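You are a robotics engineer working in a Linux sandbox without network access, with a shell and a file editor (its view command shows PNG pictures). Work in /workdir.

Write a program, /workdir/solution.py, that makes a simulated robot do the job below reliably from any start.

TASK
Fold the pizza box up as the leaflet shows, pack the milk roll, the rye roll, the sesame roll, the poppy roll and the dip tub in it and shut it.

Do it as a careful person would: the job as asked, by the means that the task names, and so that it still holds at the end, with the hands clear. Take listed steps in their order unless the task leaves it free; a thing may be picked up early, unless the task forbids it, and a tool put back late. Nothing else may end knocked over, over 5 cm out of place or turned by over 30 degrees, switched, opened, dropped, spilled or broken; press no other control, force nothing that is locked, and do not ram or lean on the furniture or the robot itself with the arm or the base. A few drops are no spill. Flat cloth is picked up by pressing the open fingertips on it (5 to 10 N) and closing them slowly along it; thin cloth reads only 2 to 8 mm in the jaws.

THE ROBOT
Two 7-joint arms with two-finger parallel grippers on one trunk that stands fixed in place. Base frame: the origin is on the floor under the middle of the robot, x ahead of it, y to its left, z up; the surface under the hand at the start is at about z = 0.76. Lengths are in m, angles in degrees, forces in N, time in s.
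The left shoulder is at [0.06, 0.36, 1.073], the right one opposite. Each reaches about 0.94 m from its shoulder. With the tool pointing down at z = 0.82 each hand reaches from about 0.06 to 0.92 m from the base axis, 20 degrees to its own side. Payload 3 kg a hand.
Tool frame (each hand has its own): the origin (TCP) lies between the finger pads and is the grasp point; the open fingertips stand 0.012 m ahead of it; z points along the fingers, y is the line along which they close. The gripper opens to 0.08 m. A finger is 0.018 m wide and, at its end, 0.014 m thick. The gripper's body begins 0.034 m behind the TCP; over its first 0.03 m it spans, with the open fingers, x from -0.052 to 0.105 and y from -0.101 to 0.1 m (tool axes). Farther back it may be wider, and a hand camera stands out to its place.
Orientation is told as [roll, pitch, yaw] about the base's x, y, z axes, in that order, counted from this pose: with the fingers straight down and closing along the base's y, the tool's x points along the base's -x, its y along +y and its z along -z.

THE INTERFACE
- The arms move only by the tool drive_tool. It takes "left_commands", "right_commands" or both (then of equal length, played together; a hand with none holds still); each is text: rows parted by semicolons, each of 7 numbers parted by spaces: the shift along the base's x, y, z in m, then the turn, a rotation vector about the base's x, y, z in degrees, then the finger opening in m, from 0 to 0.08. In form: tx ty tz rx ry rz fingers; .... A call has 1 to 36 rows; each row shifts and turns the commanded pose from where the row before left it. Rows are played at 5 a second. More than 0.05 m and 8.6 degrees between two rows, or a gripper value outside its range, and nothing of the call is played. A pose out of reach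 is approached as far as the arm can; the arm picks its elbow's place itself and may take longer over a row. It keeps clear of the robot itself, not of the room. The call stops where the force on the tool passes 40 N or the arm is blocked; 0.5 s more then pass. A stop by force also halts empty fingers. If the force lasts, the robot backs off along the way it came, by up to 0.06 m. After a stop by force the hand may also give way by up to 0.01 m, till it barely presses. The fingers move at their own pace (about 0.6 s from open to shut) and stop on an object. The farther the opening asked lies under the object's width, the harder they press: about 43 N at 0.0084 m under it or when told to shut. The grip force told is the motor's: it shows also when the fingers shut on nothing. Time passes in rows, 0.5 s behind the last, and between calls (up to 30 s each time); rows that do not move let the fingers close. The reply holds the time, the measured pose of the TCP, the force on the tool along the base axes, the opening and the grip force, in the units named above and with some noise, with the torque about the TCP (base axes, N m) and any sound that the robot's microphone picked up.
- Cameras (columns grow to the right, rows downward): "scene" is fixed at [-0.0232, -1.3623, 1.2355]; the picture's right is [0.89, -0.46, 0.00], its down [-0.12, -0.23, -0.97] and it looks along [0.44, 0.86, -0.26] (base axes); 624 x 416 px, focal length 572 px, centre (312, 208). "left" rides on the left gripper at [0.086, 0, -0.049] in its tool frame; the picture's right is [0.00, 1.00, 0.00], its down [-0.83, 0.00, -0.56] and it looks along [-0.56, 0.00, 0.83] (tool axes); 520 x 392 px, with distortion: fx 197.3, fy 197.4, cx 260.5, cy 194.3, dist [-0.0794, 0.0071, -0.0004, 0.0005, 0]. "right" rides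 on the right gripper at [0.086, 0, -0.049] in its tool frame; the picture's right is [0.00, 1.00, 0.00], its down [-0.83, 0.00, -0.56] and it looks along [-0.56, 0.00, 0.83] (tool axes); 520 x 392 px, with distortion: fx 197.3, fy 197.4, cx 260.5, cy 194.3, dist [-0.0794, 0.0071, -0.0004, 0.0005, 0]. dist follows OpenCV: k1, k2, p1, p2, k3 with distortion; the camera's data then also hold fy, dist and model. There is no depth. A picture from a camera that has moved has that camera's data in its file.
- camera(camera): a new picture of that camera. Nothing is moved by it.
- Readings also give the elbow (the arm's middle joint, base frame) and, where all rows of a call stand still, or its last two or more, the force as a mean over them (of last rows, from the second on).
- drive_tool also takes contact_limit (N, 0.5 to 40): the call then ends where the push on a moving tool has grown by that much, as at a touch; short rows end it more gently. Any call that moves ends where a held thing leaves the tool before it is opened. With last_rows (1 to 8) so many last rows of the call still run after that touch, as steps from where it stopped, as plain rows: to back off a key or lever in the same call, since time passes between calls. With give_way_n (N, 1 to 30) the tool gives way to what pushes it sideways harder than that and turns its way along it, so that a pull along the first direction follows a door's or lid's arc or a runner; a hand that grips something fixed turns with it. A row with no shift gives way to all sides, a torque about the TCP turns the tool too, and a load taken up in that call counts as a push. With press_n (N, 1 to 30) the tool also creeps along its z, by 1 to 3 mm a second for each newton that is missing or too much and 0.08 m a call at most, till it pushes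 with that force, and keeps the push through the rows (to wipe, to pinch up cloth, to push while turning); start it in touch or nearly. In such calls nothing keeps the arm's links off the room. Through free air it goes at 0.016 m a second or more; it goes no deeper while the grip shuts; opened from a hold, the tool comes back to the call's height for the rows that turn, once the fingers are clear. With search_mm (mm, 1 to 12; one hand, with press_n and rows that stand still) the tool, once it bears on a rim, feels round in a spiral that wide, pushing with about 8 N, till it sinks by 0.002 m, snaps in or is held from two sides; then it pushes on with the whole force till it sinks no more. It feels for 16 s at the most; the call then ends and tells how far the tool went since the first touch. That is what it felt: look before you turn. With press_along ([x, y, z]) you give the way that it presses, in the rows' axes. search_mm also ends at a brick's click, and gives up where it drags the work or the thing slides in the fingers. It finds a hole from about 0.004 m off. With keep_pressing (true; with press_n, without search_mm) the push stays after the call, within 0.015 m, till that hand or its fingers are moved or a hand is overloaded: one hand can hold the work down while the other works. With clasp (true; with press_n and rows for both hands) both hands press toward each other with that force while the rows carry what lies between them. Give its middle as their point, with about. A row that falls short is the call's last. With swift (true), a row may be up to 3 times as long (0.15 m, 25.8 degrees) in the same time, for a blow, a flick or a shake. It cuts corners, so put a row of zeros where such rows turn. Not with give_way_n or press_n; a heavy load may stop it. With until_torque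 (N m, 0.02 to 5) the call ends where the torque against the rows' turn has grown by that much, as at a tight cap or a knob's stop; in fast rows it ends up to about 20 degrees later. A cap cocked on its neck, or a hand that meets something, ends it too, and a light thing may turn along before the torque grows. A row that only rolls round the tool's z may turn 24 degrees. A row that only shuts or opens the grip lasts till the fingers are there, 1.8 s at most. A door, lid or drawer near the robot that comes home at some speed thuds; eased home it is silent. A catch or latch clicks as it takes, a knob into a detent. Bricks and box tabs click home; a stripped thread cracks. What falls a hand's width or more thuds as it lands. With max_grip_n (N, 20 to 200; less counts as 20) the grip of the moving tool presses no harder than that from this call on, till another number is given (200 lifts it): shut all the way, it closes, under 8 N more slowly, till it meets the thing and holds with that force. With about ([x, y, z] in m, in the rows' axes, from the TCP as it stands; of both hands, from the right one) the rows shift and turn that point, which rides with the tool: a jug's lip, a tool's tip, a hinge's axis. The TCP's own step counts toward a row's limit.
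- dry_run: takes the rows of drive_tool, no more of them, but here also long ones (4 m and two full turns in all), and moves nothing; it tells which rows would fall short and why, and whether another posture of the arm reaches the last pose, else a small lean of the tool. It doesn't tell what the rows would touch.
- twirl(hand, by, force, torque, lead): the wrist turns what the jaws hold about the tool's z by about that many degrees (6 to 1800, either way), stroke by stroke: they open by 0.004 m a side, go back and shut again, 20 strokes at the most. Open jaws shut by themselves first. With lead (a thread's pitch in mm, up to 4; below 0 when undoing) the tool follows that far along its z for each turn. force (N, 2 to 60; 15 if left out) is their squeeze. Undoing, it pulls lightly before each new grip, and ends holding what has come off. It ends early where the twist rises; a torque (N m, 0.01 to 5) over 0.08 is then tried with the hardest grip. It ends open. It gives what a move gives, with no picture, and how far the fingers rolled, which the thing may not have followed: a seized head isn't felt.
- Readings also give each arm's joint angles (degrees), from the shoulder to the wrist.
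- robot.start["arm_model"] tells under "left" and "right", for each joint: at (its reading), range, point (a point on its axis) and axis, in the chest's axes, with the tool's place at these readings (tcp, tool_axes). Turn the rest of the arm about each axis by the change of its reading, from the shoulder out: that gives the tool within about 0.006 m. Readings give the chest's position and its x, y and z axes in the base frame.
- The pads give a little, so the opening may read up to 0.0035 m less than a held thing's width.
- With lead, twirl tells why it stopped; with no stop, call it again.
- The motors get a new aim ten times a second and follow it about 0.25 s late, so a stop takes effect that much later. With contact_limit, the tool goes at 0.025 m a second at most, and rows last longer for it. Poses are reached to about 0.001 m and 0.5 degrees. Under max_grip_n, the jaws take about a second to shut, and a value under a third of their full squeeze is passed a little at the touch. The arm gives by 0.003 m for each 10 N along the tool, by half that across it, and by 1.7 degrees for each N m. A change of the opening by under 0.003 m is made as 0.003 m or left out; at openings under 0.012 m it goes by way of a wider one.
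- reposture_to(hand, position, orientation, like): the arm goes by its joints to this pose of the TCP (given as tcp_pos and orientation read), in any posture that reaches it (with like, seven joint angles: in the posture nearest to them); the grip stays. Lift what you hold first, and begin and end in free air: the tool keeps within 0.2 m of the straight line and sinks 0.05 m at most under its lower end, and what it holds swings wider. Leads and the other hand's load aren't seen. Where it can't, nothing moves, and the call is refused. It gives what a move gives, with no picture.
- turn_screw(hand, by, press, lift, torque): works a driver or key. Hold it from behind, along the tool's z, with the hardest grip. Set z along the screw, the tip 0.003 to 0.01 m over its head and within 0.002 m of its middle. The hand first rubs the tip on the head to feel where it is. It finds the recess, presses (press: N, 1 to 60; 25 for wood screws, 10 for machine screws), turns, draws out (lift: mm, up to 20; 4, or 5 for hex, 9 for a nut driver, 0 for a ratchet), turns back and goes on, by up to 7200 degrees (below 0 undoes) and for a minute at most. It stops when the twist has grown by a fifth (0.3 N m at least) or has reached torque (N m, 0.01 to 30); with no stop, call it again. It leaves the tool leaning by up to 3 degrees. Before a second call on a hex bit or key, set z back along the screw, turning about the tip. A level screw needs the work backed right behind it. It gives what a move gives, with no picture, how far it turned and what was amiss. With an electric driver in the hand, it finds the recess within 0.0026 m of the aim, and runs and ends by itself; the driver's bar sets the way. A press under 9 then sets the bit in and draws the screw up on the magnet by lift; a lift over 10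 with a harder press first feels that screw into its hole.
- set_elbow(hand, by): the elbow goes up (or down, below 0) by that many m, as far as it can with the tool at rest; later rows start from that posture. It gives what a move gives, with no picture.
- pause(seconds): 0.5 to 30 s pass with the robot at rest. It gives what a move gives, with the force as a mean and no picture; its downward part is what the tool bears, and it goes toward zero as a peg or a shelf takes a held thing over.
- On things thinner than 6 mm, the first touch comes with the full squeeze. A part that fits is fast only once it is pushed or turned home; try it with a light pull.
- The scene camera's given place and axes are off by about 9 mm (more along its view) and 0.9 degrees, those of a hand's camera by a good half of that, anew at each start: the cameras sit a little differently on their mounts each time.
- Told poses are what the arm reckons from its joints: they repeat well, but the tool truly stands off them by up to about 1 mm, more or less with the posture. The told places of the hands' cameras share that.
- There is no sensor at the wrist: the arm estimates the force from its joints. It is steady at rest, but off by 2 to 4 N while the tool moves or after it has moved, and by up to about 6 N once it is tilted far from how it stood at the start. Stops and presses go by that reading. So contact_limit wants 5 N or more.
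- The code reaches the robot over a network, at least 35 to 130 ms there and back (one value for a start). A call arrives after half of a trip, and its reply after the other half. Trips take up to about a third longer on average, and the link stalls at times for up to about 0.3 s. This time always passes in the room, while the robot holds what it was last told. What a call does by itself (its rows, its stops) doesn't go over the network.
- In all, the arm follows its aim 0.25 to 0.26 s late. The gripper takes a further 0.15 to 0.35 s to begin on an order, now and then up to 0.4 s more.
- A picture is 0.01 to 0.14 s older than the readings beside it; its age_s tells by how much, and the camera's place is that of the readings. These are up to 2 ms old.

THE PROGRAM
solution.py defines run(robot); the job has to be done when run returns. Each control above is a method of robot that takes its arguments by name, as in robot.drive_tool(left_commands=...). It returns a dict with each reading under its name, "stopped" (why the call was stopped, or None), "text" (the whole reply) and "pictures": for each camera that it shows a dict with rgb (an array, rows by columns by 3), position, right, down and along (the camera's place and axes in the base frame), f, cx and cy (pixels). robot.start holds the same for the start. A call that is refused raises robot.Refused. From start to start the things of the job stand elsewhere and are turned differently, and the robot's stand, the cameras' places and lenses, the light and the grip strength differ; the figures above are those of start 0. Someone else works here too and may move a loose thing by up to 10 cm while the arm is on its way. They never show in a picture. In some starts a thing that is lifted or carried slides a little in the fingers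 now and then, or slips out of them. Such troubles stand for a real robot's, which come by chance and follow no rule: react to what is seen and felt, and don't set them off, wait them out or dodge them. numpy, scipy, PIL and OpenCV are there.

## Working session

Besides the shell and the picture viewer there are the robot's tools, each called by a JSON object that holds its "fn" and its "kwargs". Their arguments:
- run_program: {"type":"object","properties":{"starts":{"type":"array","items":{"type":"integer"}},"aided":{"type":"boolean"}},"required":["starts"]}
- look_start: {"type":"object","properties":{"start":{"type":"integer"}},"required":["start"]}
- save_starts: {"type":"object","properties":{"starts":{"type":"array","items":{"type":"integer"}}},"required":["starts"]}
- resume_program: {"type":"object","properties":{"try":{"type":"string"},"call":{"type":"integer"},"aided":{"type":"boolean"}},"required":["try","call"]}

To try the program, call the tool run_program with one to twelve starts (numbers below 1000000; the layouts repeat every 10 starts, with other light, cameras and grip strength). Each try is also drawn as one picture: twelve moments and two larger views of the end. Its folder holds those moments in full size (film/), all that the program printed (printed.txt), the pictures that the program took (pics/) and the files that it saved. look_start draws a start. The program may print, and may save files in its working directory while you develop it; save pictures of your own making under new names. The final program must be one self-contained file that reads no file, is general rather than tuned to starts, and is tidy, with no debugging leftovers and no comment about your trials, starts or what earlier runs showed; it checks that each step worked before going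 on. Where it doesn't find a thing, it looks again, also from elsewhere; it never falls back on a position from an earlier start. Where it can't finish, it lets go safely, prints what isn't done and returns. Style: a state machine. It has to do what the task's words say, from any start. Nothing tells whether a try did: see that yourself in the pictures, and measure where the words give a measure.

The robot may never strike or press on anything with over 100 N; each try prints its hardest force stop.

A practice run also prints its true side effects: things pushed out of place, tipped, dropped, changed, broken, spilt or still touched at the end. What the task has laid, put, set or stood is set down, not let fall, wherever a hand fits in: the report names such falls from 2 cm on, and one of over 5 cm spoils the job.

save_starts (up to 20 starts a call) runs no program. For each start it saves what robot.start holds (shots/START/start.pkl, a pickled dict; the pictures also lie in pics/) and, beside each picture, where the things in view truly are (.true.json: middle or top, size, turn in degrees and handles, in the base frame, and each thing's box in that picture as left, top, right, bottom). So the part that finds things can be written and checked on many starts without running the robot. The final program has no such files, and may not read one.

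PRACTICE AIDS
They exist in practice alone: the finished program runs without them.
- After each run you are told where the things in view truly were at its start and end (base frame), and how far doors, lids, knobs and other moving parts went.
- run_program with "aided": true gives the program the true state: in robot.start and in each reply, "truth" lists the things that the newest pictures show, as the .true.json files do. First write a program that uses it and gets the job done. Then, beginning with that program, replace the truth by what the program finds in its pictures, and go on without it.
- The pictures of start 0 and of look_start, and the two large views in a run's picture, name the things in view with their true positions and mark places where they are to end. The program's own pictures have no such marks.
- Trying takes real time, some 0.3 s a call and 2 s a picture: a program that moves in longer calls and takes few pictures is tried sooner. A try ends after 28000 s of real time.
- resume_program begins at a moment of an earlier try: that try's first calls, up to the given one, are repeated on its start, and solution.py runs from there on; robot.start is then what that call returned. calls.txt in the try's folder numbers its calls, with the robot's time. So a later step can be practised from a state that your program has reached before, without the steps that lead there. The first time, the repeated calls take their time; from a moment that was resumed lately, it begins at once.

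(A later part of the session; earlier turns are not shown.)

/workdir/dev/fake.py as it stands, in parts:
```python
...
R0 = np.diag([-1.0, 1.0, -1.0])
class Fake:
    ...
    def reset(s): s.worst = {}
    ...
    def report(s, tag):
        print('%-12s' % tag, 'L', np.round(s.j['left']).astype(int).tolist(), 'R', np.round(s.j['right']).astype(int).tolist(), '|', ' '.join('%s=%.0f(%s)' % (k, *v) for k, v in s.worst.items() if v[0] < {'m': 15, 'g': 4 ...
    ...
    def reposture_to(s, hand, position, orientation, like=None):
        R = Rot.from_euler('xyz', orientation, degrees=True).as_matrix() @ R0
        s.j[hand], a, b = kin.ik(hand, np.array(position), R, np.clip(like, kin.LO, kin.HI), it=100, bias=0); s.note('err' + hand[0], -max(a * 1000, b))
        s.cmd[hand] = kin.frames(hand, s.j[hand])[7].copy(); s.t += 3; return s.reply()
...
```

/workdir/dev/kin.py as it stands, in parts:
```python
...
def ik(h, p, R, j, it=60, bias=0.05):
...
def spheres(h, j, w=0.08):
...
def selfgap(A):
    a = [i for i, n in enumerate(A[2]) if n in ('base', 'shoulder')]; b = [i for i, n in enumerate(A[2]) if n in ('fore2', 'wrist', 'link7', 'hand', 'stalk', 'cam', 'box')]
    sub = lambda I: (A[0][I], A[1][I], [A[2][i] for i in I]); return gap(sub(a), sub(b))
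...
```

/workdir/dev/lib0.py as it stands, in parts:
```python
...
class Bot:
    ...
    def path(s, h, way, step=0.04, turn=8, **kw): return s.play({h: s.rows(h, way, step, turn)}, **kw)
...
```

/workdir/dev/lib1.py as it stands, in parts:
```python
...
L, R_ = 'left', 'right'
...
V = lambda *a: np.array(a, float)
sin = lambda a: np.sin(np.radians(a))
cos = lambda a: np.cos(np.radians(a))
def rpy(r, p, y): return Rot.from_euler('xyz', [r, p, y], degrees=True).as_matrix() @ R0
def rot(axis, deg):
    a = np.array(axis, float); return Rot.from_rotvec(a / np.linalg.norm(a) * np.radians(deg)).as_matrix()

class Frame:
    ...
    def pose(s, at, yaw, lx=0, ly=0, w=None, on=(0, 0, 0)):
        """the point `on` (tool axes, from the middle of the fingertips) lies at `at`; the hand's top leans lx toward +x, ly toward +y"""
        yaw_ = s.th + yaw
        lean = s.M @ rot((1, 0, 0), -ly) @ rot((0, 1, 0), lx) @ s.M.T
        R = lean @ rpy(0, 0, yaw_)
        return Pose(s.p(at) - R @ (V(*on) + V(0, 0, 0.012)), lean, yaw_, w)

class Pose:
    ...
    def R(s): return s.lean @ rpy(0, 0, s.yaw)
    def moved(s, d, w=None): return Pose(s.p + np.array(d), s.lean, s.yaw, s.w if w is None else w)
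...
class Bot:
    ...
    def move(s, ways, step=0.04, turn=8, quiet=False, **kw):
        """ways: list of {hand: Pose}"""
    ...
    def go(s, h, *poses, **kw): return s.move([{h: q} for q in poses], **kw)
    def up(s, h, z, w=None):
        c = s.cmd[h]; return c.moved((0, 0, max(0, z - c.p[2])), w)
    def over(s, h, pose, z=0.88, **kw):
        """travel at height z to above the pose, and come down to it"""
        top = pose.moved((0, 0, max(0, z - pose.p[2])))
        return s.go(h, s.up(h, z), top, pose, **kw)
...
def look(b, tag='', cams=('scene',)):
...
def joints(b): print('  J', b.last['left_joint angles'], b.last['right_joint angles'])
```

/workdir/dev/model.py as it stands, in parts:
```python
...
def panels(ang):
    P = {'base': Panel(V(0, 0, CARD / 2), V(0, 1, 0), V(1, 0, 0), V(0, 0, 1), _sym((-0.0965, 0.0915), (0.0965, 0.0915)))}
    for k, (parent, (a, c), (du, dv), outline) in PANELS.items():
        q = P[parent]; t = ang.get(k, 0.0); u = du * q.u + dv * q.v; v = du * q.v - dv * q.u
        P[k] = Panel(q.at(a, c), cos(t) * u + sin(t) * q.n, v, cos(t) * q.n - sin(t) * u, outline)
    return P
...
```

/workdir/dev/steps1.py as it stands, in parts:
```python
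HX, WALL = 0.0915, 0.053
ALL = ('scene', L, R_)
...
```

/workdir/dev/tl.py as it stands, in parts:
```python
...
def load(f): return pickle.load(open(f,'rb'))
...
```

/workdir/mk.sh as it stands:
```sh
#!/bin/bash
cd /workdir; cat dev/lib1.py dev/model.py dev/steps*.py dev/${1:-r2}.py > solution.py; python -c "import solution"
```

```bash
cd /workdir
cp dev/steps3.py dev/old_steps3.txt
cat > dev/steps3.py <<'E'

LID = -0.1495
def pose_of(p, R, near, w=None):
    z = -R[:, 2]; ax = np.cross((0, 0, 1), z); n = np.linalg.norm(ax)
    lean = rot(ax, np.degrees(np.arctan2(n, z[2]))) if n > 1e-9 else np.eye(3)
    Q = lean.T @ R @ R0; yaw = np.degrees(np.arctan2(Q[1, 0], Q[0, 0]))
    return Pose(p, lean, (yaw - near + 180) % 360 - 180 + near, w)
def pinch(F, panel, u, v, back, camera, near, w, out=0.0):
    """TCP on the panel at (u, v); the hand's back and its camera point along these directions of the panel's plane"""
    back, camera = F.M @ back, F.M @ camera
    return pose_of(F.p(panel.at(u, v)) + out * back, np.stack([camera, np.cross(-back, camera), -back], 1), near, w)
def repose(b, h, pose, like):
    e = Rot.from_matrix(pose.R @ R0).as_euler('xyz', degrees=True)
    b.last = b.r.reposture_to(hand=h, position=[float(x) for x in pose.p], orientation=[float(x) for x in e], like=[float(x) for x in like])
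    b.cmd[h] = pose_of(b.last[h + '_tcp_pos'], rpy(*b.last[h + '_orientation']), pose.yaw, b.cmd[h].w)
GY = 0.05
def side_pose(F, h, w, z=0.022): return F.pose((HX if h == R_ else -HX, GY, z), 90, w=w)
def grip_side(b, F, h, z=0.88):
    q = lambda w: side_pose(F, h, w)
    b.over(h, q(0.03), z=z); b.go(h, q(0.0), q(0.0), q(0.0)); print('grip', b.last[h + '_gripper_width'])
def let_go(b, h, z=0.88):
    q = b.cmd[h].moved(0, 0.03); b.go(h, q, q, q, b.up(h, z, 0.03))
def carry(b, F, G, h=R_):
    def at(t):
        k = min(1, 1.5 * t) if G.o[0] > F.o[0] else max(0, 1.5 * t - 0.5)
        return side_pose(Frame(*(F.o + k * (G.o - F.o))[:2], F.th + t * (G.th - F.th)), h, 0.0, 0.0225)
    b.go(h, *[at(t) for t in np.linspace(0, 1, 25)], side_pose(G, h, 0.0, 0.0215))
WK, WV = 20, 0.14
def wing_pose(F, h, back, lid, a, w=0.0, out=0.0):
    s = 1 if h == R_ else -1; name = ('left' if s > 0 else 'right') + ' lid wing'
    P = panels({'back wall': back, 'lid': lid, name: a}); p = P[name]; t = P['lid'].u
    return pinch(F, p, 0.033, WV * np.sign(p.v @ t), cos(WK) * p.u + sin(WK) * t, cos(WK) * t - sin(WK) * p.u, 0, w, out)
def wing_turn(b, F, h, back, lid, top=112):
    q = lambda a, w=0.0, out=0.0: wing_pose(F, h, back, lid, a, w, out)
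    b.go(h, *[q(a) for a in np.linspace(0, top, 17)]); look(b, 'wing top', ('scene', h))
    b.go(h, *[q(a) for a in np.linspace(top, 58, 9)], q(58, 0.03), q(58, 0.03), q(58, 0.03), q(58, 0.03, 0.05)); look(b, 'wing rel', ('scene', h))
def flap_pose(F, back, lid, a, w=0.0, out=0.0):
    p = panels({'back wall': back, 'lid': lid, 'lid flap': a})['lid flap']
    return pinch(F, p, 0.033, 0, p.u, V(1, 0, 0), 90, w, out)
E
cat > tmp/t2.py <<'E'
import sys; sys.path.insert(0,'dev')
import fake, kin, numpy as np
src=''.join(open('dev/'+f).read() for f in ('lib1.py','model.py','steps1.py','steps2.py','steps3.py'))
exec(src)
LAY={0:(.4,-.255),2:(.35,-.22),4:(.4,-.32),5:(.5,-.247),6:(.35,-.187),7:(.4,-.151),9:(.5,-.15)}
def score(h, poses, seeds=60):
    """best start postures for a path"""
    rng=np.random.default_rng(0); res=[]
    for k in range(seeds):
        j0=kin.HOME+rng.normal(size=7)*[50,40,60,30,80,40,80]
        j,a,b=kin.ik(h,poses[0].p,poses[0].R,np.clip(j0,kin.LO,kin.HI),it=60,bias=0)
        if a>5e-4 or b>.3: continue
        js=[j]; m=99; g=1
        for q in poses:
            j,a,b=kin.ik(h,q.p,q.R,j,it=20,bias=0); js.append(j)
            mm=np.minimum(j-kin.LO,kin.HI-j); m=min(m,mm.min()) if a<1e-3 and b<.5 else -1
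            if m<0: break
        if m>0:
            S=[kin.spheres(h,j) for j in js[::3]]; g=min(kin.selfgap(s)[0] for s in S)
            low=min(min(c[2]-r for c,r,n in zip(*s) if n in ('elbow','fore','fore2','wrist','link7') ) for s in S)
            res.append((round(min(m,25)+min(g,.05)*400+min(low-.76,0.05)*100-0.02*np.abs(js[0]-kin.HOME)[:6].sum(),1),int(m),int(g*1000),round(low,2),np.round(js[0]).astype(int).tolist(),np.round(js[-1]).astype(int).tolist()))
    return sorted(res,reverse=True)[:2]
if __name__=='__main__':
  for WK in (0,20,40):
    for k in (6,7,4,5):
        edge,y=LAY[k]; F=Frame(edge+0.245,y,-90)
        P=[wing_pose(F,L,0,0,0,0,0.05)]+[wing_pose(F,L,a,0,0) for a in np.linspace(0,92,10)]+[wing_pose(F,L,a,0,0) for a in np.linspace(92,46,5)]+[wing_pose(F,L,46,0,a) for a in np.linspace(0,112,12)]
        print(WK,k,'L',*score(L,P,30)[:1])
        P=[wing_pose(F,R_,46,0,0,0,0.05)]+[wing_pose(F,R_,46,0,a) for a in np.linspace(0,112,12)]
        print(WK,k,'R',*score(R_,P,30)[:1])
E
time python tmp/t2.py
```

```text
0 6 L (np.float64(36.1), 29, 126, np.float64(0.71), [11, 47, 18, 142, 115, 82, -103], [34, 48, 22, 74, 4, 106, 46])
0 6 R (np.float64(44.5), 23, 146, np.float64(0.85), [8, 27, -41, 145, 63, 112, -41], [50, 11, -29, 132, -3, 88, 10])
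0 7 L (np.float64(36.4), 31, 139, np.float64(0.71), [10, 46, 12, 139, 109, 83, -97], [35, 49, 14, 70, 5, 110, 39])
0 7 R (np.float64(46.3), 27, 189, np.float64(0.85), [-24, 22, -3, 143, 65, 98, -31], [12, 19, 11, 119, -8, 93, 18])
0 4 L
0 4 R (np.float64(46.2), 43, 234, np.float64(0.85), [-44, 32, -2, 124, 47, 108, -27], [-7, 13, 12, 128, -21, 88, 6])
0 5 L
0 5 R (np.float64(46.1), 50, 307, np.float64(0.85), [-39, 35, 7, 118, 58, 101, -19], [2, 29, 10, 103, -17, 98, 9])
20 6 L (np.float64(26.4), 16, 75, np.float64(0.71), [-3, 57, 31, 149, 132, 83, -122], [24, 39, 37, 91, -13, 88, 52])
20 6 R (np.float64(31.5), 10, 115, np.float64(0.9), [2, 1, -38, 162, 65, 83, -30], [24, -3, -3, 145, -11, 69, 17])
20 7 L (np.float64(35.2), 25, 94, np.float64(0.71), [-6, 53, 27, 147, 126, 81, -115], [21, 39, 34, 90, -14, 89, 46])
20 7 R (np.float64(37.0), 15, 158, np.float64(0.9), [-4, 4, -20, 158, 76, 81, -28], [21, 6, 3, 134, -10, 71, 17])
20 4 L
20 4 R (np.float64(46.4), 30, 205, np.float64(0.9), [-41, 15, -7, 140, 55, 92, -26], [-11, -1, 14, 142, -21, 65, 4])
20 5 L
20 5 R (np.float64(46.6), 37, 274, np.float64(0.9), [-29, 18, -2, 135, 69, 85, -20], [5, 15, 6, 120, -18, 73, 8])
40 6 L
40 6 R
40 7 L
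40 7 R (np.float64(24.2), 2, 86, np.float64(0.93), [4, -17, -19, 171, 89, 53, -23], [11, -6, 13, 148, -17, 49, 21])
40 4 L
40 4 R (np.float64(39.5), 17, 154, np.float64(0.93), [-4, -3, -41, 156, 63, 70, -23], [6, -11, -7, 156, -27, 42, 6])
40 5 L
40 5 R (np.float64(46.8), 24, 210, np.float64(0.93), [-8, 3, -18, 149, 80, 65, -20], [16, 5, -7, 136, -21, 47, 9])
real	0m18.244s
user	0m18.336s
sys	0m0.052s
```

```bash
cd /workdir; python - <<'E'
import json,glob
for k in range(10):
    T={}
    for f in glob.glob(f'shots/{k}/pics/*.true.json'):
        d=json.load(open(f)); d=d if isinstance(d,list) else d.get('things',d)
        for t in d: T[t['name']]=t
    b=T['pizza box']['centre']
    print(k,b[:2],' '.join('%s:(%.2f,%+.2f,%.0f)'%(n.split()[0],t['centre'][0],t['centre'][1]-b[1],t.get('yaw',0)) for n,t in T.items() if 'pizza' not in n))
print([ (n,t.get('size')) for n,t in T.items() if 'pizza' not in n])
E
```

```text
0 [0.604, -0.255] milk:(0.47,+0.37,-80) rye:(0.49,+0.29,-55) sesame:(0.56,+0.38,-30) poppy:(0.57,+0.30,-5) dip:(0.67,+0.29,-88)
1 [0.627, -0.153] milk:(0.49,+0.38,-90) rye:(0.49,+0.29,-65) sesame:(0.57,+0.38,-40) poppy:(0.57,+0.29,-15) dip:(0.67,+0.26,-81) bread:(0.53,+0.33,-90)
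2 [0.549, -0.22] milk:(0.44,+0.39,-90) rye:(0.44,+0.31,-65) sesame:(0.52,+0.39,-40) poppy:(0.52,+0.31,-15) dip:(0.62,+0.30,-82)
3 [0.608, -0.288] milk:(0.47,+0.43,-77) rye:(0.49,+0.35,-52) sesame:(0.55,+0.45,-27) poppy:(0.57,+0.37,-2) dip:(0.67,+0.35,-99)
4 [0.563, -0.32] milk:(0.49,+0.39,-90) rye:(0.49,+0.31,-65) sesame:(0.57,+0.39,-40) poppy:(0.57,+0.31,-15) dip:(0.67,+0.31,-77) bread:(0.53,+0.35,-90)
5 [0.717, -0.247] milk:(0.58,+0.42,-87) rye:(0.59,+0.34,-62) sesame:(0.67,+0.43,-37) poppy:(0.67,+0.34,-12) dip:(0.78,+0.34,-90) bread:(0.63,+0.38,-87)
6 [0.552, -0.187] milk:(0.43,+0.43,-88) rye:(0.44,+0.34,-63) sesame:(0.52,+0.43,-38) poppy:(0.53,+0.35,-13) dip:(0.62,+0.33,-90) bread:(0.48,+0.39,-88)
7 [0.586, -0.151] milk:(0.49,+0.37,-90) rye:(0.49,+0.29,-65) sesame:(0.57,+0.37,-40) poppy:(0.57,+0.29,-15) dip:(0.67,+0.28,-85) bread:(0.53,+0.33,-90)
8 [0.614, -0.148] milk:(0.48,+0.36,-83) rye:(0.49,+0.28,-58) sesame:(0.56,+0.37,-33) poppy:(0.57,+0.29,-8) dip:(0.67,+0.29,-91) bread:(0.53,+0.33,-83)
9 [0.676, -0.15] milk:(0.58,+0.35,-92) rye:(0.58,+0.27,-67) sesame:(0.67,+0.35,-42) poppy:(0.67,+0.27,-17) dip:(0.77,+0.28,-91) bread:(0.63,+0.31,-92)
[('milk roll', [0.054, 0.05, 0.027]), ('rye roll', [0.054, 0.05, 0.027]), ('sesame roll', [0.054, 0.05, 0.026]), ('poppy roll', [0.054, 0.05, 0.027]), ('dip tub', [0.053, 0.053, 0.026]), ('bread board', [0.16, 0.17, 0.008])]
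```

```bash
cd /workdir; cat >> dev/steps3.py <<'E'
def lid_up(b, F):
    q = lambda back, a, w=0.0, out=0.0: wing_pose(F, L, back, 0, a, w, out)
    b.go(L, b.up(L, 1.0, 0.04)); repose(b, L, q(0, 25, 0.04, 0.05).moved((0, 0, 0.16)), [0, 30, 30, 140, 100, 70, -100]); joints(b)
    b.go(L, q(0, 25, 0.04, 0.05)); b.go(L, q(0, 25, 0.04), step=0.01); look(b, 'at wing', ('scene', L))
    b.go(L, *[q(0, 25)] * 3); look(b, 'pinched %.4f' % b.last['left_gripper_width'], ('scene', L))
    b.go(L, *[q(a, 20) for a in np.linspace(0, 92, 20)]); look(b, 'lid up', ALL); joints(b)
    b.go(L, *[q(a, 14) for a in np.linspace(92, 46, 10)]); look(b, 'lid 46', ALL)
def both_carry(b, F, G):
    b.move([{L: wing_pose(H, L, 46, 0, 14), R_: side_pose(H, R_, 0.0)} for H in (F, G)], step=0.02)
def right_wing(b, F):
    q = lambda a, w=0.0, out=0.0: wing_pose(F, R_, 46, 0, a, w, out)
    repose(b, R_, q(0, 0.04, 0.06), [-20, 20, -10, 145, 60, 100, -30]); joints(b)
    b.go(R_, q(0, 0.04), step=0.01); look(b, 'at wing', ('scene', R_)); b.go(R_, *[q(0)] * 3)
    wing_turn(b, F, R_, 46, 0)
def flap(b, F, h=R_, top=112):
    q = lambda a, w=0.0, out=0.0: flap_pose(F, 46, 0, a, w, out)
    b.go(h, b.up(h, 1.08, 0.04)); repose(b, h, q(0, 0.04, 0.06), [-60, 0, 0, 160, 0, 20, 0]); joints(b)
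    b.go(h, q(0, 0.04), step=0.01); look(b, 'at flap', ('scene', h)); b.go(h, *[q(0)] * 3)
    b.go(h, *[q(a) for a in np.linspace(0, top, 17)]); look(b, 'flap top', ALL); joints(b)
    b.go(h, *[q(a) for a in np.linspace(top, 58, 9)], *[q(58, 0.03)] * 3, q(58, 0.03, 0.05)); look(b, 'flap rel', ALL)
E
sed -i 's/^WK, WV = 20, 0.14/WK, WV = 8, 0.14/' dev/steps3.py
cat > tmp/t3.py <<'E'
from t2 import *
for x in (0.56,0.6,0.64):
  for y in (-0.26,-0.09):
    F=Frame(x,y,-90)
    for h in (L,R_):
      for back in (46,65):
        P=[flap_pose(F,back,0,0,0,0.05)]+[flap_pose(F,back,0,a) for a in np.linspace(0,112,12)]
        print(x,y,h,back,*[str(r).replace('np.float64','') for r in score(h,P,25)[:1]])
E
cd /workdir; PYTHONPATH=tmp python tmp/t3.py
```

```text
Traceback (most recent call last):
  File "/workdir/tmp/t3.py", line 1, in <module>
    from t2 import *
  File "/workdir/tmp/t2.py", line 4, in <module>
    exec(src)
    ~~~~^^^^^
  File "<string>", line 2, in <module>
ModuleNotFoundError: No module named 'cv2'
```

```bash
cd /workdir; echo $PYTHONPATH; python tmp/t3.py
```

```text
0.56 -0.26 left 46 ((34.5), 14, 385, (0.96), [36, 34, 57, 105, -76, 79, -147], [22, 85, 75, 52, -11, 103, -195])
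0.56 -0.26 left 65
0.56 -0.26 right 46
0.56 -0.26 right 65
0.56 -0.09 left 46
0.56 -0.09 left 65 ((19.4), 0, 181, (0.96), [-34, -95, 71, 128, 75, 84, 106], [-113, -68, 124, 67, 86, 155, 119])
0.56 -0.09 right 46 ((10.3), 0, 24, (0.97), [55, -41, 17, 174, -50, 40, 18], [67, 26, -40, 119, 36, 111, -81])
0.56 -0.09 right 65 ((36.2), 15, 129, (0.97), [-14, -78, 64, 157, 59, 63, -83], [-117, -51, 130, 93, 43, 145, -92])
0.6 -0.26 left 46
0.6 -0.26 left 65
0.6 -0.26 right 46
0.6 -0.26 right 65 ((22.2), 1, 49, (0.97), [45, -60, -27, 172, -46, 50, -38], [49, 48, -48, 96, 19, 140, -109])
0.6 -0.09 left 46
0.6 -0.09 left 65
0.6 -0.09 right 46 ((20.0), 1, 54, (0.91), [6, -98, 89, 169, 76, 56, -69], [-97, -50, 114, 108, 47, 128, -97])
0.6 -0.09 right 65 ((39.6), 19, 145, (0.97), [-18, -65, 64, 154, 54, 53, -83], [-125, -54, 135, 82, 44, 148, -88])
0.64 -0.26 left 46
0.64 -0.26 left 65
0.64 -0.26 right 46
0.64 -0.26 right 65 ((28.7), 8, 71, (0.97), [51, -52, -36, 166, -53, 48, -35], [149, -56, -130, 88, 0, 134, -50])
0.64 -0.09 left 46
0.64 -0.09 left 65
0.64 -0.09 right 46 ((26.7), 6, 48, (0.97), [42, -31, 11, 168, -67, 31, 19], [47, 33, -25, 102, 32, 115, -79])
0.64 -0.09 right 65 ((43.4), 23, 164, (0.97), [-22, -54, 65, 151, 48, 45, -83], [-133, -59, 139, 69, 47, 152, -83])
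```

```bash
cd /workdir; python - <<'E'
s=open('dev/steps3.py').read()
s=s[:s.index('def flap_pose')]+'''FK = 70
def flap_pose(F, back, lid, a, w=0.0, out=0.0):
    p = panels({'back wall': back, 'lid': lid, 'lid flap': a})['lid flap']; t = V(-1, 0, 0)
    return pinch(F, p, 0.034, 0.062 * (p.v @ t), cos(FK) * p.u + sin(FK) * t, sin(FK) * p.u - cos(FK) * t, 0, w, out)
def lid_up(b, F, top=100):
    q = lambda back, a, w=0.0, out=0.0: flap_pose(F, back, 0, a, w, out)
    b.go(L, b.up(L, 1.0, 0.04)); repose(b, L, q(0, 15, 0.04, 0.04).moved((0, 0, 0.2)), LIKE['flap']); joints(b)
    b.go(L, q(0, 15, 0.04, 0.04)); b.go(L, q(0, 15, 0.04), step=0.01); look(b, 'at flap', ('scene', L))
    b.go(L, *[q(0, 15)] * 3); look(b, 'pinched %.4f' % b.last['left_gripper_width'], ('scene', L))
    b.go(L, *[q(a, 10) for a in np.linspace(0, 92, 20)]); look(b, 'lid up', ALL); joints(b)
    b.go(L, *[q(a, 10) for a in np.linspace(92, 46, 10)]); look(b, 'lid 46', ALL)
    b.go(L, *[q(46, a) for a in np.linspace(10, top, 15)]); look(b, 'flap top', ALL); joints(b)
    b.go(L, *[q(46, a) for a in np.linspace(top, 52, 8)], *[q(46, 52, 0.03)] * 3, q(46, 52, 0.03, 0.08)); look(b, 'flap rel', ALL)
def wing(b, F, h):
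    q = lambda a, w=0.0, out=0.0: wing_pose(F, h, 46, 0, a, w, out)
    repose(b, h, q(0, 0.04, 0.07), LIKE['wing', h]); joints(b)
    b.go(h, q(0, 0.04), step=0.02); look(b, 'at wing', ('scene', h)); b.go(h, *[q(0)] * 3)
    wing_turn(b, F, h, 46, 0); joints(b)
LIKE = {'flap': [0, 30, 30, 140, 100, 70, -100], ('wing', L): [0, 30, 30, 140, 100, 70, -50], ('wing', R_): [-20, 20, -10, 145, 60, 100, -30]}
'''
open('dev/steps3.py','w').write(s)
E
cat > tmp/t3.py <<'E'
from t2 import *
pr=lambda r: str(r).replace('np.float64','')
for x in (0.665,0.71):
  for y in (-0.26,-0.16,-0.09):
    F=Frame(x,y,-90); q=lambda back,a,out=0: flap_pose(F,back,0,a,0,out)
    P=[q(0,15,0.04).moved((0,0,z)) for z in (0.2,0.1,0)]+[q(a,10) for a in np.linspace(0,92,8)]+[q(a,10) for a in np.linspace(92,46,4)]+[q(46,a) for a in np.linspace(10,100,8)]
    print('flap',x,y,*map(pr,score(L,P,25)[:1]))
for x in (0.56,0.6):
  for y in (-0.26,-0.16,-0.09):
    F=Frame(x,y,-90)
    for h in (L,R_):
        P=[wing_pose(F,h,46,0,0,0,0.07)]+[wing_pose(F,h,46,0,a) for a in np.linspace(0,112,12)]
        print('wing',x,y,h,*map(pr,score(h,P,25)[:1]))
E
python tmp/t3.py
```

```text
flap 0.665 -0.26
flap 0.665 -0.16
flap 0.665 -0.09 ((14.5), 1, 56, (0.74), [38, -16, 12, 172, 157, 65, -64], [20, 16, 7, 134, 92, 74, 88])
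flap 0.71 -0.26
flap 0.71 -0.16 ((19.2), 6, 136, (0.74), [37, -3, 15, 158, 158, 62, -66], [16, 26, 18, 120, 91, 66, 93])
flap 0.71 -0.09 ((20.4), 6, 84, (0.74), [32, -10, 10, 167, 149, 66, -63], [16, 21, 9, 126, 89, 74, 91])
wing 0.56 -0.26 left ((43.4), 24, 114, (0.87), [-18, 28, 60, 150, 133, 57, -50], [38, 53, 30, 67, -3, 103, 55])
wing 0.56 -0.26 right ((42.2), 21, 120, (0.87), [1, 26, -50, 144, 52, 111, -43], [41, -4, -28, 148, -15, 78, 12])
wing 0.56 -0.16 left ((31.8), 10, 77, (0.87), [16, 7, 14, 163, 124, 77, -37], [39, 33, 15, 95, 6, 93, 42])
wing 0.56 -0.16 right ((32.0), 10, 95, (0.87), [2, 12, -39, 158, 59, 97, -37], [33, 1, -7, 141, -5, 80, 18])
wing 0.56 -0.09 left ((25.5), 6, 45, (0.87), [12, 4, 4, 168, 110, 81, -37], [35, 24, 14, 109, 5, 89, 37])
wing 0.56 -0.09 right ((28.3), 7, 92, (0.87), [-6, 6, -20, 165, 69, 90, -36], [22, 7, 11, 134, -1, 82, 24])
wing 0.6 -0.26 left ((45.9), 27, 148, (0.87), [15, 17, 26, 147, 132, 67, -36], [47, 57, 13, 53, 6, 110, 47])
wing 0.6 -0.26 right ((46.2), 25, 158, (0.87), [-44, 19, -3, 142, 49, 98, -30], [-11, 2, 23, 140, -15, 79, 10])
wing 0.6 -0.16 left ((37.8), 16, 101, (0.87), [10, 10, 16, 157, 120, 75, -35], [38, 38, 14, 87, 4, 97, 41])
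wing 0.6 -0.16 right ((37.7), 16, 134, (0.87), [1, 15, -35, 153, 64, 99, -35], [34, 7, -10, 134, -5, 81, 16])
wing 0.6 -0.09 left ((33.7), 12, 74, (0.87), [10, 7, 3, 162, 108, 80, -34], [36, 28, 10, 102, 4, 92, 35])
wing 0.6 -0.09 right ((34.4), 13, 132, (0.87), [-7, 9, -16, 159, 73, 90, -34], [23, 11, 8, 127, -3, 84, 22])
```

```bash
cd /workdir; cat > tmp/t3.py <<'E'
import t2
from t2 import *
pr=lambda r: str(r).replace('np.float64','')
for FK in (70,85):
 t2.FK=FK
 for x in (0.675,0.72):
  for y in (-0.26,-0.16,-0.09):
    F=Frame(x,y,-90); q=lambda back,a,out=0: flap_pose(F,back,0,a,0,out)
    P=[q(0,15,0.04)]+[q(a,10) for a in np.linspace(0,92,8)]+[q(a,10) for a in np.linspace(92,46,4)]+[q(46,a) for a in np.linspace(10,100,8)]
    print('flap',FK,x,y,*map(pr,score(L,P,40)[:2]))
E
python tmp/t3.py
```

```text
flap 70 0.675 -0.26 ((13.4), 1, 195, (0.74), [26, 48, 29, 135, 159, 76, -95], [-12, 56, 67, 113, 70, 28, 97])
flap 70 0.675 -0.16 ((23.9), 11, 112, (0.74), [6, 49, 33, 147, 145, 78, -102], [-29, 50, 71, 127, 68, 33, 96]) ((22.7), 10, 112, (0.74), [12, 46, 29, 148, 147, 81, -98], [-20, 37, 59, 126, 80, 46, 91])
flap 70 0.675 -0.09 ((31.8), 19, 64, (0.74), [-7, 49, 32, 154, 133, 78, -104], [-35, 36, 65, 133, 74, 49, 92]) ((31.7), 19, 64, (0.74), [-6, 48, 31, 154, 133, 78, -104], [-34, 35, 64, 133, 74, 49, 92])
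flap 70 0.72 -0.26 ((18.9), 6, 219, (0.74), [22, 49, 29, 130, 154, 71, -94], [-8, 54, 60, 106, 67, 34, 102]) ((17.8), 5, 219, (0.74), [27, 47, 26, 130, 156, 72, -91], [-5, 51, 56, 106, 71, 37, 101])
flap 70 0.72 -0.16 ((28.7), 16, 143, (0.74), [5, 48, 32, 143, 142, 74, -97], [-22, 45, 60, 119, 69, 43, 98]) ((27.7), 14, 143, (0.74), [9, 46, 29, 143, 143, 76, -95], [-16, 40, 54, 119, 75, 48, 96])
flap 70 0.72 -0.09 ((36.3), 23, 102, (0.74), [-7, 47, 31, 149, 131, 75, -99], [-27, 35, 55, 125, 72, 54, 95]) ((36.0), 23, 102, (0.74), [-1, 44, 27, 150, 133, 78, -96], [-20, 31, 47, 125, 76, 59, 94])
flap 85 0.675 -0.26 ((37.1), 27, 207, (0.73), [10, 57, 37, 128, 132, 65, -94], [-17, 68, 75, 114, 96, 20, 65]) ((37.0), 26, 208, (0.73), [13, 55, 35, 129, 133, 67, -93], [-14, 61, 70, 114, 100, 26, 66])
flap 85 0.675 -0.16 ((37.0), 30, 154, (0.73), [6, 49, 28, 141, 124, 74, -92], [-17, 34, 55, 130, 105, 51, 73]) ((37.0), 30, 154, (0.73), [4, 50, 30, 141, 123, 73, -93], [-20, 37, 59, 130, 103, 49, 73])
flap 85 0.675 -0.09 ((34.9), 23, 110, (0.73), [-13, 52, 33, 147, 110, 68, -96], [-36, 36, 65, 137, 95, 50, 74]) ((34.4), 22, 107, (0.73), [-6, 49, 28, 147, 113, 74, -94], [-26, 27, 54, 138, 100, 60, 76])
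flap 85 0.72 -0.26 ((37.2), 31, 219, (0.73), [10, 57, 35, 124, 128, 63, -89], [-11, 57, 64, 109, 94, 31, 76]) ((37.2), 29, 222, (0.73), [16, 53, 30, 125, 131, 67, -86], [-6, 50, 56, 109, 100, 38, 77])
flap 85 0.72 -0.16 ((37.3), 35, 176, (0.73), [12, 46, 21, 137, 124, 77, -84], [-4, 31, 39, 124, 104, 59, 80]) ((37.2), 36, 178, (0.73), [4, 49, 28, 136, 120, 71, -87], [-14, 37, 51, 123, 100, 52, 78])
flap 85 0.72 -0.09 ((37.5), 27, 131, (0.73), [10, 43, 14, 143, 116, 83, -84], [-1, 23, 26, 131, 102, 70, 81]) ((37.4), 27, 132, (0.73), [7, 44, 16, 143, 115, 81, -85], [-4, 24, 30, 131, 101, 69, 81])
```

```bash
cd /workdir; cat > tmp/t3.py <<'E'
import t2
from t2 import *
pr=lambda r: str(r).replace('np.float64','')
def fp(F, back, a, k, c, out=0.0):
    p = panels({'back wall': back, 'lid flap': a})['lid flap']; t = V(-1, 0, 0)
    return pinch(F, p, 0.034, 0.0, cos(k) * p.u + sin(k) * t, c*(sin(k) * p.u - cos(k) * t), 0, 0, out)
for k in (0,25,45):
 for c in (1,):
  for x in (0.62,0.68):
   for y in (-0.26,-0.09):
    F=Frame(x,y,-90)
    P=[fp(F,45,0,k,c,0.04)]+[fp(F,b,a,k,c) for b,a in np.linspace((45,0),(35,105),12)]
    print('flap',k,c,x,y,*map(pr,score(L,P,30)[:1]))
E
python tmp/t3.py
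```

```text
flap 0 1 0.62 -0.26 ((32.6), 12, 390, (0.97), [33, 36, 55, 104, -80, 75, -150], [21, 79, 71, 59, -22, 95, -197])
flap 0 1 0.62 -0.09
flap 0 1 0.68 -0.26
flap 0 1 0.68 -0.09
flap 25 1 0.62 -0.26 ((30.2), 9, 343, (0.95), [37, 19, 35, 120, -95, 35, -134], [2, 72, 70, 93, -12, 55, -199])
flap 25 1 0.62 -0.09 ((35.8), 17, 112, (0.97), [-16, -65, 96, 146, 110, 19, 77], [-85, -40, 119, 116, 77, 98, 101])
flap 25 1 0.68 -0.26 ((26.3), 5, 366, (0.95), [35, 22, 31, 115, -97, 31, -137], [6, 74, 68, 80, -11, 64, -203])
flap 25 1 0.68 -0.09 ((34.1), 16, 148, (0.97), [-30, -53, 98, 139, 118, 13, 56], [-99, -42, 127, 105, 74, 99, 103])
flap 45 1 0.62 -0.26 ((28.0), 11, 246, (0.95), [-41, -50, 110, 117, 151, 14, 24], [-101, -38, 149, 103, 94, 73, 108])
flap 45 1 0.62 -0.09 ((32.0), 14, 106, (0.94), [-15, -80, 93, 154, 146, 44, 51], [-75, -45, 109, 129, 101, 101, 96])
flap 45 1 0.68 -0.26 ((25.0), 8, 250, (0.95), [-48, -53, 110, 115, 144, 20, 30], [-103, -46, 142, 93, 96, 82, 111])
flap 45 1 0.68 -0.09 ((32.6), 14, 134, (0.95), [-28, -67, 92, 149, 146, 45, 36], [-90, -44, 117, 119, 96, 99, 97])
```

```bash
cd /workdir; cat > tmp/t3.py <<'E'
import t2
from t2 import *
pr=lambda r: str(r).replace('np.float64','')
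for FK in (65,):
 t2.FK=FK
 for x in (0.61,0.66,0.74):
  for y in (-0.26,-0.16,-0.09):
    F=Frame(x,y,-90); q=lambda back,a,out=0: flap_pose(F,back,0,a,0,out)
    P=[q(44,0,0.05)]+[q(44,a) for a in np.linspace(0,100,10)]
    print('flap',FK,x,y,*map(pr,score(L,P,30)[:1]))
for WK in (0,15):
 t2.WK=WK
 for e,y in ((.35,-.26),(.35,-.09),(.4,-.26),(.5,-.26),(.5,-.09)):
    F=Frame(max(min(e+.24,0.66),e+.2),y,-90)
    P=[wing_pose(F,L,0,0,25,0,0.04).moved((0,0,z)) for z in (0.12,0.06,0)]+[wing_pose(F,L,a,0,20) for a in np.linspace(0,92,10)]+[wing_pose(F,L,a,0,10) for a in np.linspace(92,44,5)]
    print('raise',WK,e,y,*map(pr,score(L,P,30)[:1]))
E
python tmp/t3.py
```

```text
flap 65 0.61 -0.26
flap 65 0.61 -0.16 ((23.0), 3, 122, (0.95), [39, -8, 17, 157, 158, 45, -35], [28, 15, 12, 134, 97, 66, 88])
flap 65 0.61 -0.09 ((26.6), 8, 57, (0.95), [80, -19, -35, 166, 149, 41, -43], [78, 15, -48, 142, 97, 82, 87])
flap 65 0.66 -0.26 ((22.7), 3, 227, (0.95), [73, 9, -14, 136, 159, 40, -34], [49, 28, -5, 114, 101, 66, 96])
flap 65 0.66 -0.16 ((31.0), 10, 152, (0.95), [33, -3, 17, 152, 150, 45, -32], [20, 21, 16, 127, 91, 65, 91])
flap 65 0.66 -0.09 ((33.0), 12, 100, (0.95), [30, -11, 12, 162, 141, 50, -28], [22, 15, 6, 134, 88, 73, 89])
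flap 65 0.74 -0.26 ((34.6), 14, 239, (0.95), [33, 16, 18, 127, 148, 36, -33], [17, 39, 27, 101, 81, 55, 102])
flap 65 0.74 -0.16 ((42.6), 21, 182, (0.95), [27, 5, 15, 142, 139, 45, -28], [16, 29, 16, 113, 83, 67, 97])
flap 65 0.74 -0.09 ((44.3), 23, 142, (0.95), [22, -1, 11, 151, 130, 51, -25], [15, 24, 10, 120, 81, 74, 94])
raise 0 0.35 -0.26 ((44.2), 26, 151, (0.8), [15, 10, 41, 144, 133, 39, -73], [1, 33, 45, 132, 116, 52, -36])
raise 0 0.35 -0.09 ((26.9), 6, 51, (0.8), [28, -9, 7, 167, 113, 55, -67], [18, 13, 6, 152, 104, 78, -32])
raise 0 0.4 -0.26 ((44.5), 32, 175, (0.8), [25, 13, 26, 139, 125, 41, -67], [13, 31, 29, 127, 113, 58, -28])
raise 0 0.5 -0.26 ((44.9), 38, 197, (0.8), [32, 16, 14, 132, 117, 43, -61], [22, 33, 17, 119, 109, 62, -21])
raise 0 0.5 -0.09 ((43.7), 22, 121, (0.8), [13, 4, 12, 151, 101, 56, -63], [6, 24, 13, 135, 95, 75, -24])
raise 15 0.35 -0.26
raise 15 0.35 -0.09 ((21.2), 2, 54, (0.8), [35, -14, 9, 172, 142, 49, -80], [24, 5, 8, 157, 119, 62, -32])
raise 15 0.4 -0.26 ((25.3), 6, 194, (0.8), [28, 11, 27, 141, 155, 37, -89], [9, 28, 39, 128, 128, 40, -36])
raise 15 0.5 -0.26 ((33.8), 15, 204, (0.8), [15, 17, 35, 134, 146, 34, -88], [-2, 38, 48, 119, 116, 32, -34])
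raise 15 0.5 -0.09 ((36.8), 17, 111, (0.8), [26, -1, 5, 157, 126, 50, -76], [18, 15, 6, 141, 108, 61, -25])
```

```bash
cd /workdir; python - <<'E'
s=open('dev/steps3.py').read()
s=s.replace('WK, WV = 8, 0.14','WK, WV = 0, 0.14').replace('FK = 70','FK = 65').replace('pinch(F, p, 0.034, 0.062','pinch(F, p, 0.036, 0.064')
s=s[:s.index('def lid_up')]+'''REST = 44
def lid_up(b, F):
    q = lambda back, a, w=0.0, out=0.0: wing_pose(F, L, back, 0, a, w, out)
    b.go(L, b.up(L, 0.98, 0.045)); repose(b, L, q(0, 25, 0.045, 0.04).moved((0, 0, 0.17)), LIKE['raise']); joints(b)
    b.go(L, q(0, 25, 0.045, 0.04).moved((0, 0, -0.008))); b.go(L, q(0, 25, 0.045).moved((0, 0, -0.008)), step=0.01); look(b, 'at wing', ('scene', L))
    b.go(L, *[q(0, 25)] * 4); look(b, 'pinched %.4f' % b.last['left_gripper_width'], ('scene', L))
    b.go(L, *[q(a, 18) for a in np.linspace(0, 92, 20)]); look(b, 'lid up', ALL); joints(b)
    b.go(L, *[q(a, 8) for a in np.linspace(92, REST, 10)], *[q(REST, 8, 0.04)] * 3, q(REST, 8, 0.04, 0.07)); look(b, 'lid rel', ALL)
def flap(b, F, top=100):
    q = lambda a, w=0.0, out=0.0: flap_pose(F, REST, 0, a, w, out)
    b.go(L, q(0, 0.045, 0.09)); joints(b)
    b.go(L, q(0, 0.045), step=0.02); look(b, 'at flap', ('scene', L)); b.go(L, *[q(0)] * 3)
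    b.go(L, *[q(a) for a in np.linspace(0, top, 15)]); look(b, 'flap top', ALL); joints(b)
    b.go(L, *[q(a) for a in np.linspace(top, 50, 8)], *[q(50, 0.03)] * 3, q(50, 0.03, 0.09)); look(b, 'flap rel', ALL)
def wing(b, F, h):
    q = lambda a, w=0.0, out=0.0: wing_pose(F, h, REST, 0, a, w, out)
    if h == R_: repose(b, h, q(0, 0.045, 0.07).moved((0, 0, 0.03)), LIKE['wing'])
    b.go(h, q(0, 0.045, 0.05)); joints(b)
    b.go(h, q(0, 0.045), step=0.02); look(b, 'at wing', ('scene', h)); b.go(h, *[q(0)] * 3)
    wing_turn(b, F, h, REST, 0); joints(b)
LIKE = {'raise': [22, 5, 20, 145, 120, 47, -65], 'wing': [-20, 15, -20, 148, 60, 98, -32]}
def lid_steps(b, F, edge, y):
    P1, P2, P3 = Frame(edge + 0.24, y, -90), Frame(0.68, y, -105), Frame(0.60, y, -90)
    grip_side(b, F, R_); carry(b, F, P1); look(b, 'P1')
    lid_up(b, P1)
    b.move([{R_: side_pose(P2, R_, 0.0), L: flap_pose(P2, REST, 0, 0, 0.045, 0.11)}], step=0.02); flap(b, P2)
    b.move([{R_: side_pose(P3, R_, 0.0), L: wing_pose(P3, L, REST, 0, 0, 0.045, 0.09)}], step=0.02); wing(b, P3, L)
    b.go(L, b.cmd[L].moved((0, 0.05, 0.03)))
    let_go(b, R_, 0.95); b.go(R_, b.cmd[R_].moved((0, -0.15, 0.03)))
    grip_side(b, P3, L, 0.95); wing(b, P3, R_)
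    return P3
'''
s=s.replace('''def side_pose(F, h, w, z=0.022): return F.pose((HX if h == R_ else -HX, GY, z), 90, w=w)''','''def side_pose(F, h, w, z=0.022): return F.pose((HX if h == R_ else -HX, GY, z), 90, w=w)''')
open('dev/steps3.py','w').write(s)
E
cat > tmp/t4.py <<'E'
import t2
from t2 import *
for edge,y in ((.35,-.26),(.35,-.15),(.4,-.15),(.5,-.26),(.5,-.15)):
    r=fake.Fake(edge); b=Bot(r); print('---',edge,y)
    t2.joints=lambda b: None
    F=Frame(edge+0.265,y,-90)
    b.move([{L:F.pose((-0.25,0,0.2),0,w=0.0),R_:side_pose(F,R_,0.03,0.12)}]); r.reset()
    import io,contextlib
    log=[]
    def lk(b,tag='',cams=()):
        o=io.StringIO()
        with contextlib.redirect_stdout(o): r.report(tag)
        if not o.getvalue().strip().endswith('|'): print(o.getvalue().strip())
    t2.look=lk
    lid_steps(b,F,edge,y); r.report('end')
E
python tmp/t4.py | grep -v '^grip'
```

```text
--- 0.35 -0.26
lid up       L [10, 39, 25, 107, 91, 71, 37] R [0, 32, 1, 120, -1, 29, 2] | tablel=24(link7)
wing top     L [46, 63, 14, 45, 8, 117, 50] R [0, 33, 1, 118, -1, 30, 2] | gap=-62(link7/fore2)
wing rel     L [21, 26, 22, 111, 49, 63, 25] R [0, 33, 1, 118, -1, 30, 2] | gap=-62(link7/fore2)
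wing top     L [40, 70, 4, 47, -4, 63, 43] R [13, 6, -1, 137, -13, 84, 10] | gap=33(link7/link7)
wing rel     L [40, 70, 4, 47, -4, 63, 43] R [-4, 8, -13, 131, 21, 91, -14] | gap=33(link7/link7)
end          L [40, 70, 4, 47, -4, 63, 43] R [-4, 8, -13, 131, 21, 91, -14] | 
--- 0.35 -0.15
at wing      L [24, 31, 19, 145, 132, 54, -93] R [7, 33, 4, 117, -5, 30, 15] | ml=13(j4)
lid up       L [5, 31, 17, 118, 87, 82, 34] R [7, 33, 4, 117, -5, 30, 15] | tablel=24(link7)
wing top     L [36, 40, 16, 86, 6, 101, 42] R [7, 34, 4, 115, -5, 31, 14] | gap=-43(link7/fore2)
wing rel     L [14, 16, 18, 124, 49, 69, 16] R [7, 34, 4, 115, -5, 31, 14] | gap=-43(link7/fore2)
wing top     L [31, 52, 5, 82, -6, 47, 38] R [18, 11, 7, 130, -5, 87, 19] | gap=33(link7/link7)
wing rel     L [31, 52, 5, 82, -6, 47, 38] R [1, 5, -5, 136, 30, 86, -6] | gap=33(link7/link7)
end          L [31, 52, 5, 82, -6, 47, 38] R [1, 5, -5, 136, 30, 86, -6] | 
--- 0.4 -0.15
lid up       L [6, 36, 15, 108, 85, 83, 38] R [7, 39, 4, 105, -4, 35, 13] | tablel=24(link7)
wing top     L [36, 40, 15, 86, 6, 101, 41] R [7, 34, 4, 115, -4, 31, 14] | gap=-43(link7/fore2)
wing rel     L [15, 16, 18, 124, 50, 69, 15] R [7, 34, 4, 115, -4, 31, 14] | gap=-43(link7/fore2)
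wing top     L [32, 52, 5, 82, -5, 47, 38] R [18, 11, 7, 130, -5, 87, 19] | gap=33(link7/link7)
wing rel     L [32, 52, 5, 82, -5, 47, 38] R [1, 5, -5, 136, 30, 86, -6] | gap=33(link7/link7)
end          L [32, 52, 5, 82, -5, 47, 38] R [1, 5, -5, 136, 30, 86, -6] | 
--- 0.5 -0.26
lid up       L [14, 58, 17, 72, 83, 77, 54] R [0, 53, 1, 79, -1, 48, 1] | tablel=24(link7)
wing top     L [47, 63, 14, 45, 9, 117, 50] R [0, 33, 1, 118, -1, 30, 2] | gap=-62(link7/fore2)
wing rel     L [22, 25, 21, 111, 50, 63, 24] R [0, 33, 1, 118, -1, 30, 2] | gap=-62(link7/fore2)
wing top     L [41, 70, 3, 47, -3, 63, 43] R [13, 6, -1, 137, -13, 84, 10] | gap=33(link7/link7)
wing rel     L [41, 70, 3, 47, -3, 63, 43] R [-4, 8, -13, 131, 21, 91, -14] | gap=33(link7/link7)
end          L [41, 70, 3, 47, -3, 63, 43] R [-4, 8, -13, 131, 21, 91, -14] | 
--- 0.5 -0.15
lid up       L [7, 50, 12, 84, 82, 86, 49] R [7, 55, 3, 76, -4, 50, 11] | tablel=24(link7)
wing top     L [37, 40, 14, 86, 7, 101, 41] R [7, 34, 4, 115, -4, 31, 14] | gap=-43(link7/fore2)
wing rel     L [16, 16, 17, 124, 50, 69, 15] R [7, 34, 4, 115, -4, 31, 14] | gap=-43(link7/fore2)
wing top     L [32, 52, 4, 82, -5, 47, 38] R [18, 11, 7, 130, -5, 87, 19] | gap=33(link7/link7)
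wing rel     L [32, 52, 4, 82, -5, 47, 38] R [1, 5, -5, 136, 30, 86, -6] | gap=33(link7/link7)
end          L [32, 52, 4, 82, -5, 47, 38] R [1, 5, -5, 136, 30, 86, -6] | 
```

```bash
cd /workdir; python - <<'E'
s=open('dev/steps3.py').read()
s=s.replace('''    q = lambda a, w=0.0, out=0.0: wing_pose(F, h, back, lid, a, w, out)
    b.go(h, *[q(a) for a in np.linspace(0, top, 17)])''','''    q = lambda a, w=0.0, out=0.0: wing_pose(F, h, np.interp(a, (58, top), (back, LOW)), lid, a, w, out)
    b.go(h, *[q(a) for a in np.linspace(0, top, 17)])''').replace('top=112):','top=110):').replace('WK, WV = 0, 0.14','WK, WV, LOW = 0, 0.14, 22')
open('dev/steps3.py','w').write(s)
E
python tmp/t4.py | grep -v '^grip' | grep -v 'lid up'
```

```text
--- 0.35 -0.26
wing top     L [53, 43, 10, 85, 2, 81, 57] R [0, 33, 1, 118, -1, 30, 2] | gap=-19(link7/fore2)
wing rel     L [22, 26, 22, 111, 50, 63, 24] R [0, 33, 1, 118, -1, 30, 2] | gap=-19(link7/fore2)
wing top     L [40, 70, 3, 47, -3, 63, 43] R [9, -6, 4, 161, -19, 52, 23] | mr=13(j4)
wing rel     L [40, 70, 3, 47, -3, 63, 43] R [-3, 8, -13, 131, 21, 91, -14] | mr=13(j4)
end          L [40, 70, 3, 47, -3, 63, 43] R [-3, 8, -13, 131, 21, 91, -14] | 
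--- 0.35 -0.15
at wing      L [24, 31, 19, 145, 132, 54, -93] R [7, 33, 4, 117, -5, 30, 15] | ml=13(j4)
wing top     L [43, 28, 14, 111, 0, 71, 53] R [7, 34, 4, 115, -5, 31, 14] | gap=-6(link7/fore2)
wing rel     L [14, 16, 18, 124, 49, 69, 15] R [7, 34, 4, 115, -5, 31, 14] | gap=-6(link7/fore2)
end          L [31, 52, 5, 82, -6, 47, 38] R [1, 5, -5, 136, 30, 86, -6] | 
--- 0.4 -0.15
wing top     L [43, 28, 13, 111, 0, 71, 53] R [7, 34, 4, 115, -4, 31, 14] | gap=-6(link7/fore2)
wing rel     L [15, 16, 17, 124, 50, 69, 15] R [7, 34, 4, 115, -4, 31, 14] | gap=-6(link7/fore2)
end          L [32, 52, 5, 82, -5, 47, 38] R [1, 5, -5, 136, 30, 86, -6] | 
--- 0.5 -0.26
wing top     L [54, 43, 9, 85, 3, 81, 57] R [0, 33, 1, 118, -1, 30, 2] | gap=-19(link7/fore2)
wing rel     L [23, 25, 20, 111, 50, 64, 24] R [0, 33, 1, 118, -1, 30, 2] | gap=-19(link7/fore2)
wing top     L [41, 70, 2, 47, -2, 63, 43] R [9, -6, 4, 161, -19, 52, 23] | mr=13(j4)
wing rel     L [41, 70, 2, 47, -2, 63, 43] R [-3, 8, -13, 131, 21, 91, -14] | mr=13(j4)
end          L [41, 70, 2, 47, -2, 63, 43] R [-3, 8, -13, 131, 21, 91, -14] | 
--- 0.5 -0.15
wing top     L [44, 28, 13, 111, 0, 71, 52] R [7, 34, 4, 115, -4, 31, 14] | gap=-7(link7/fore2)
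wing rel     L [16, 15, 17, 124, 50, 69, 15] R [7, 34, 4, 115, -4, 31, 14] | gap=-7(link7/fore2)
end          L [32, 52, 4, 82, -4, 47, 38] R [1, 5, -5, 136, 30, 86, -6] | 
```

```bash
cd /workdir; python - <<'E'
s=open('dev/steps3.py').read()
s=s.replace('''    grip_side(b, F, R_); carry(b, F, P1)''','''    repose(b, R_, side_pose(F, R_, 0.03, 0.14), LIKE['out']); grip_side(b, F, R_); carry(b, F, P1)''').replace("LIKE = {","LIKE = {'out': [-30, 40, 55, 115, -45, 50, 30], ").replace('0, 0.14, 22','0, 0.14, 28')
open('dev/steps3.py','w').write(s)
E
python tmp/t4.py | grep -v '^grip' | grep -v 'lid up'
```

```text
--- 0.35 -0.26
wing top     L [50, 45, 11, 79, 4, 88, 54] R [-43, 45, 44, 114, -48, 41, 31] | gap=12(link7/fore2)
wing rel     L [22, 26, 22, 111, 50, 63, 24] R [-43, 45, 44, 114, -48, 41, 31] | gap=12(link7/fore2)
end          L [40, 70, 3, 47, -3, 63, 43] R [-3, 8, -13, 131, 21, 91, -14] | 
--- 0.35 -0.15
at wing      L [24, 31, 19, 145, 132, 54, -93] R [-32, 45, 44, 114, -48, 41, 42] | ml=13(j4)
wing top     L [40, 30, 15, 106, 2, 78, 49] R [-31, 46, 44, 112, -48, 42, 42] | gap=39(link7/fore2)
wing rel     L [14, 16, 18, 124, 49, 69, 15] R [-31, 46, 44, 112, -48, 42, 42] | gap=39(link7/fore2)
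end          L [31, 52, 5, 82, -6, 47, 38] R [1, 5, -5, 136, 30, 86, -6] | 
--- 0.4 -0.15
wing top     L [41, 30, 14, 106, 3, 78, 49] R [-31, 46, 44, 112, -48, 42, 41] | gap=38(link7/fore2)
wing rel     L [15, 16, 17, 124, 50, 69, 15] R [-31, 46, 44, 112, -48, 42, 41] | gap=38(link7/fore2)
end          L [32, 52, 5, 82, -5, 47, 38] R [1, 5, -5, 136, 30, 86, -6] | 
--- 0.5 -0.26
wing top     L [51, 45, 10, 79, 5, 88, 54] R [-43, 45, 43, 114, -48, 41, 31] | gap=12(link7/fore2)
wing rel     L [23, 25, 20, 111, 50, 64, 24] R [-43, 45, 43, 114, -48, 41, 31] | gap=12(link7/fore2)
end          L [41, 70, 2, 47, -2, 63, 43] R [-3, 8, -13, 131, 21, 91, -14] | 
--- 0.5 -0.15
wing top     L [41, 30, 13, 106, 3, 78, 48] R [-32, 46, 44, 112, -48, 42, 42] | gap=39(link7/fore2)
wing rel     L [16, 15, 17, 124, 50, 69, 15] R [-32, 46, 44, 112, -48, 42, 42] | gap=39(link7/fore2)
end          L [32, 52, 4, 82, -4, 47, 38] R [1, 5, -5, 136, 30, 86, -6] | 
```

```bash
cd /workdir; sed -i "s/'out': \[-30, 40, 55, 115, -45, 50, 30\]/'out': [-45, 58, 62, 112, -65, 55, 40]/; s/0, 0.14, 28/0, 0.14, 26/" dev/steps3.py; python tmp/t4.py | grep -v '^grip' | grep  'gap\|---'
cat > dev/r2.py <<'E'

def run(robot):
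    b = Bot(robot); F = look(b, 'start', ALL); joints(b)
    lid_steps(b, F, 0.4, -0.15)
    look(b, 'end', ALL)
E
./mk.sh
```

```text
--- 0.35 -0.26
--- 0.35 -0.15
--- 0.4 -0.15
--- 0.5 -0.26
--- 0.5 -0.15
```

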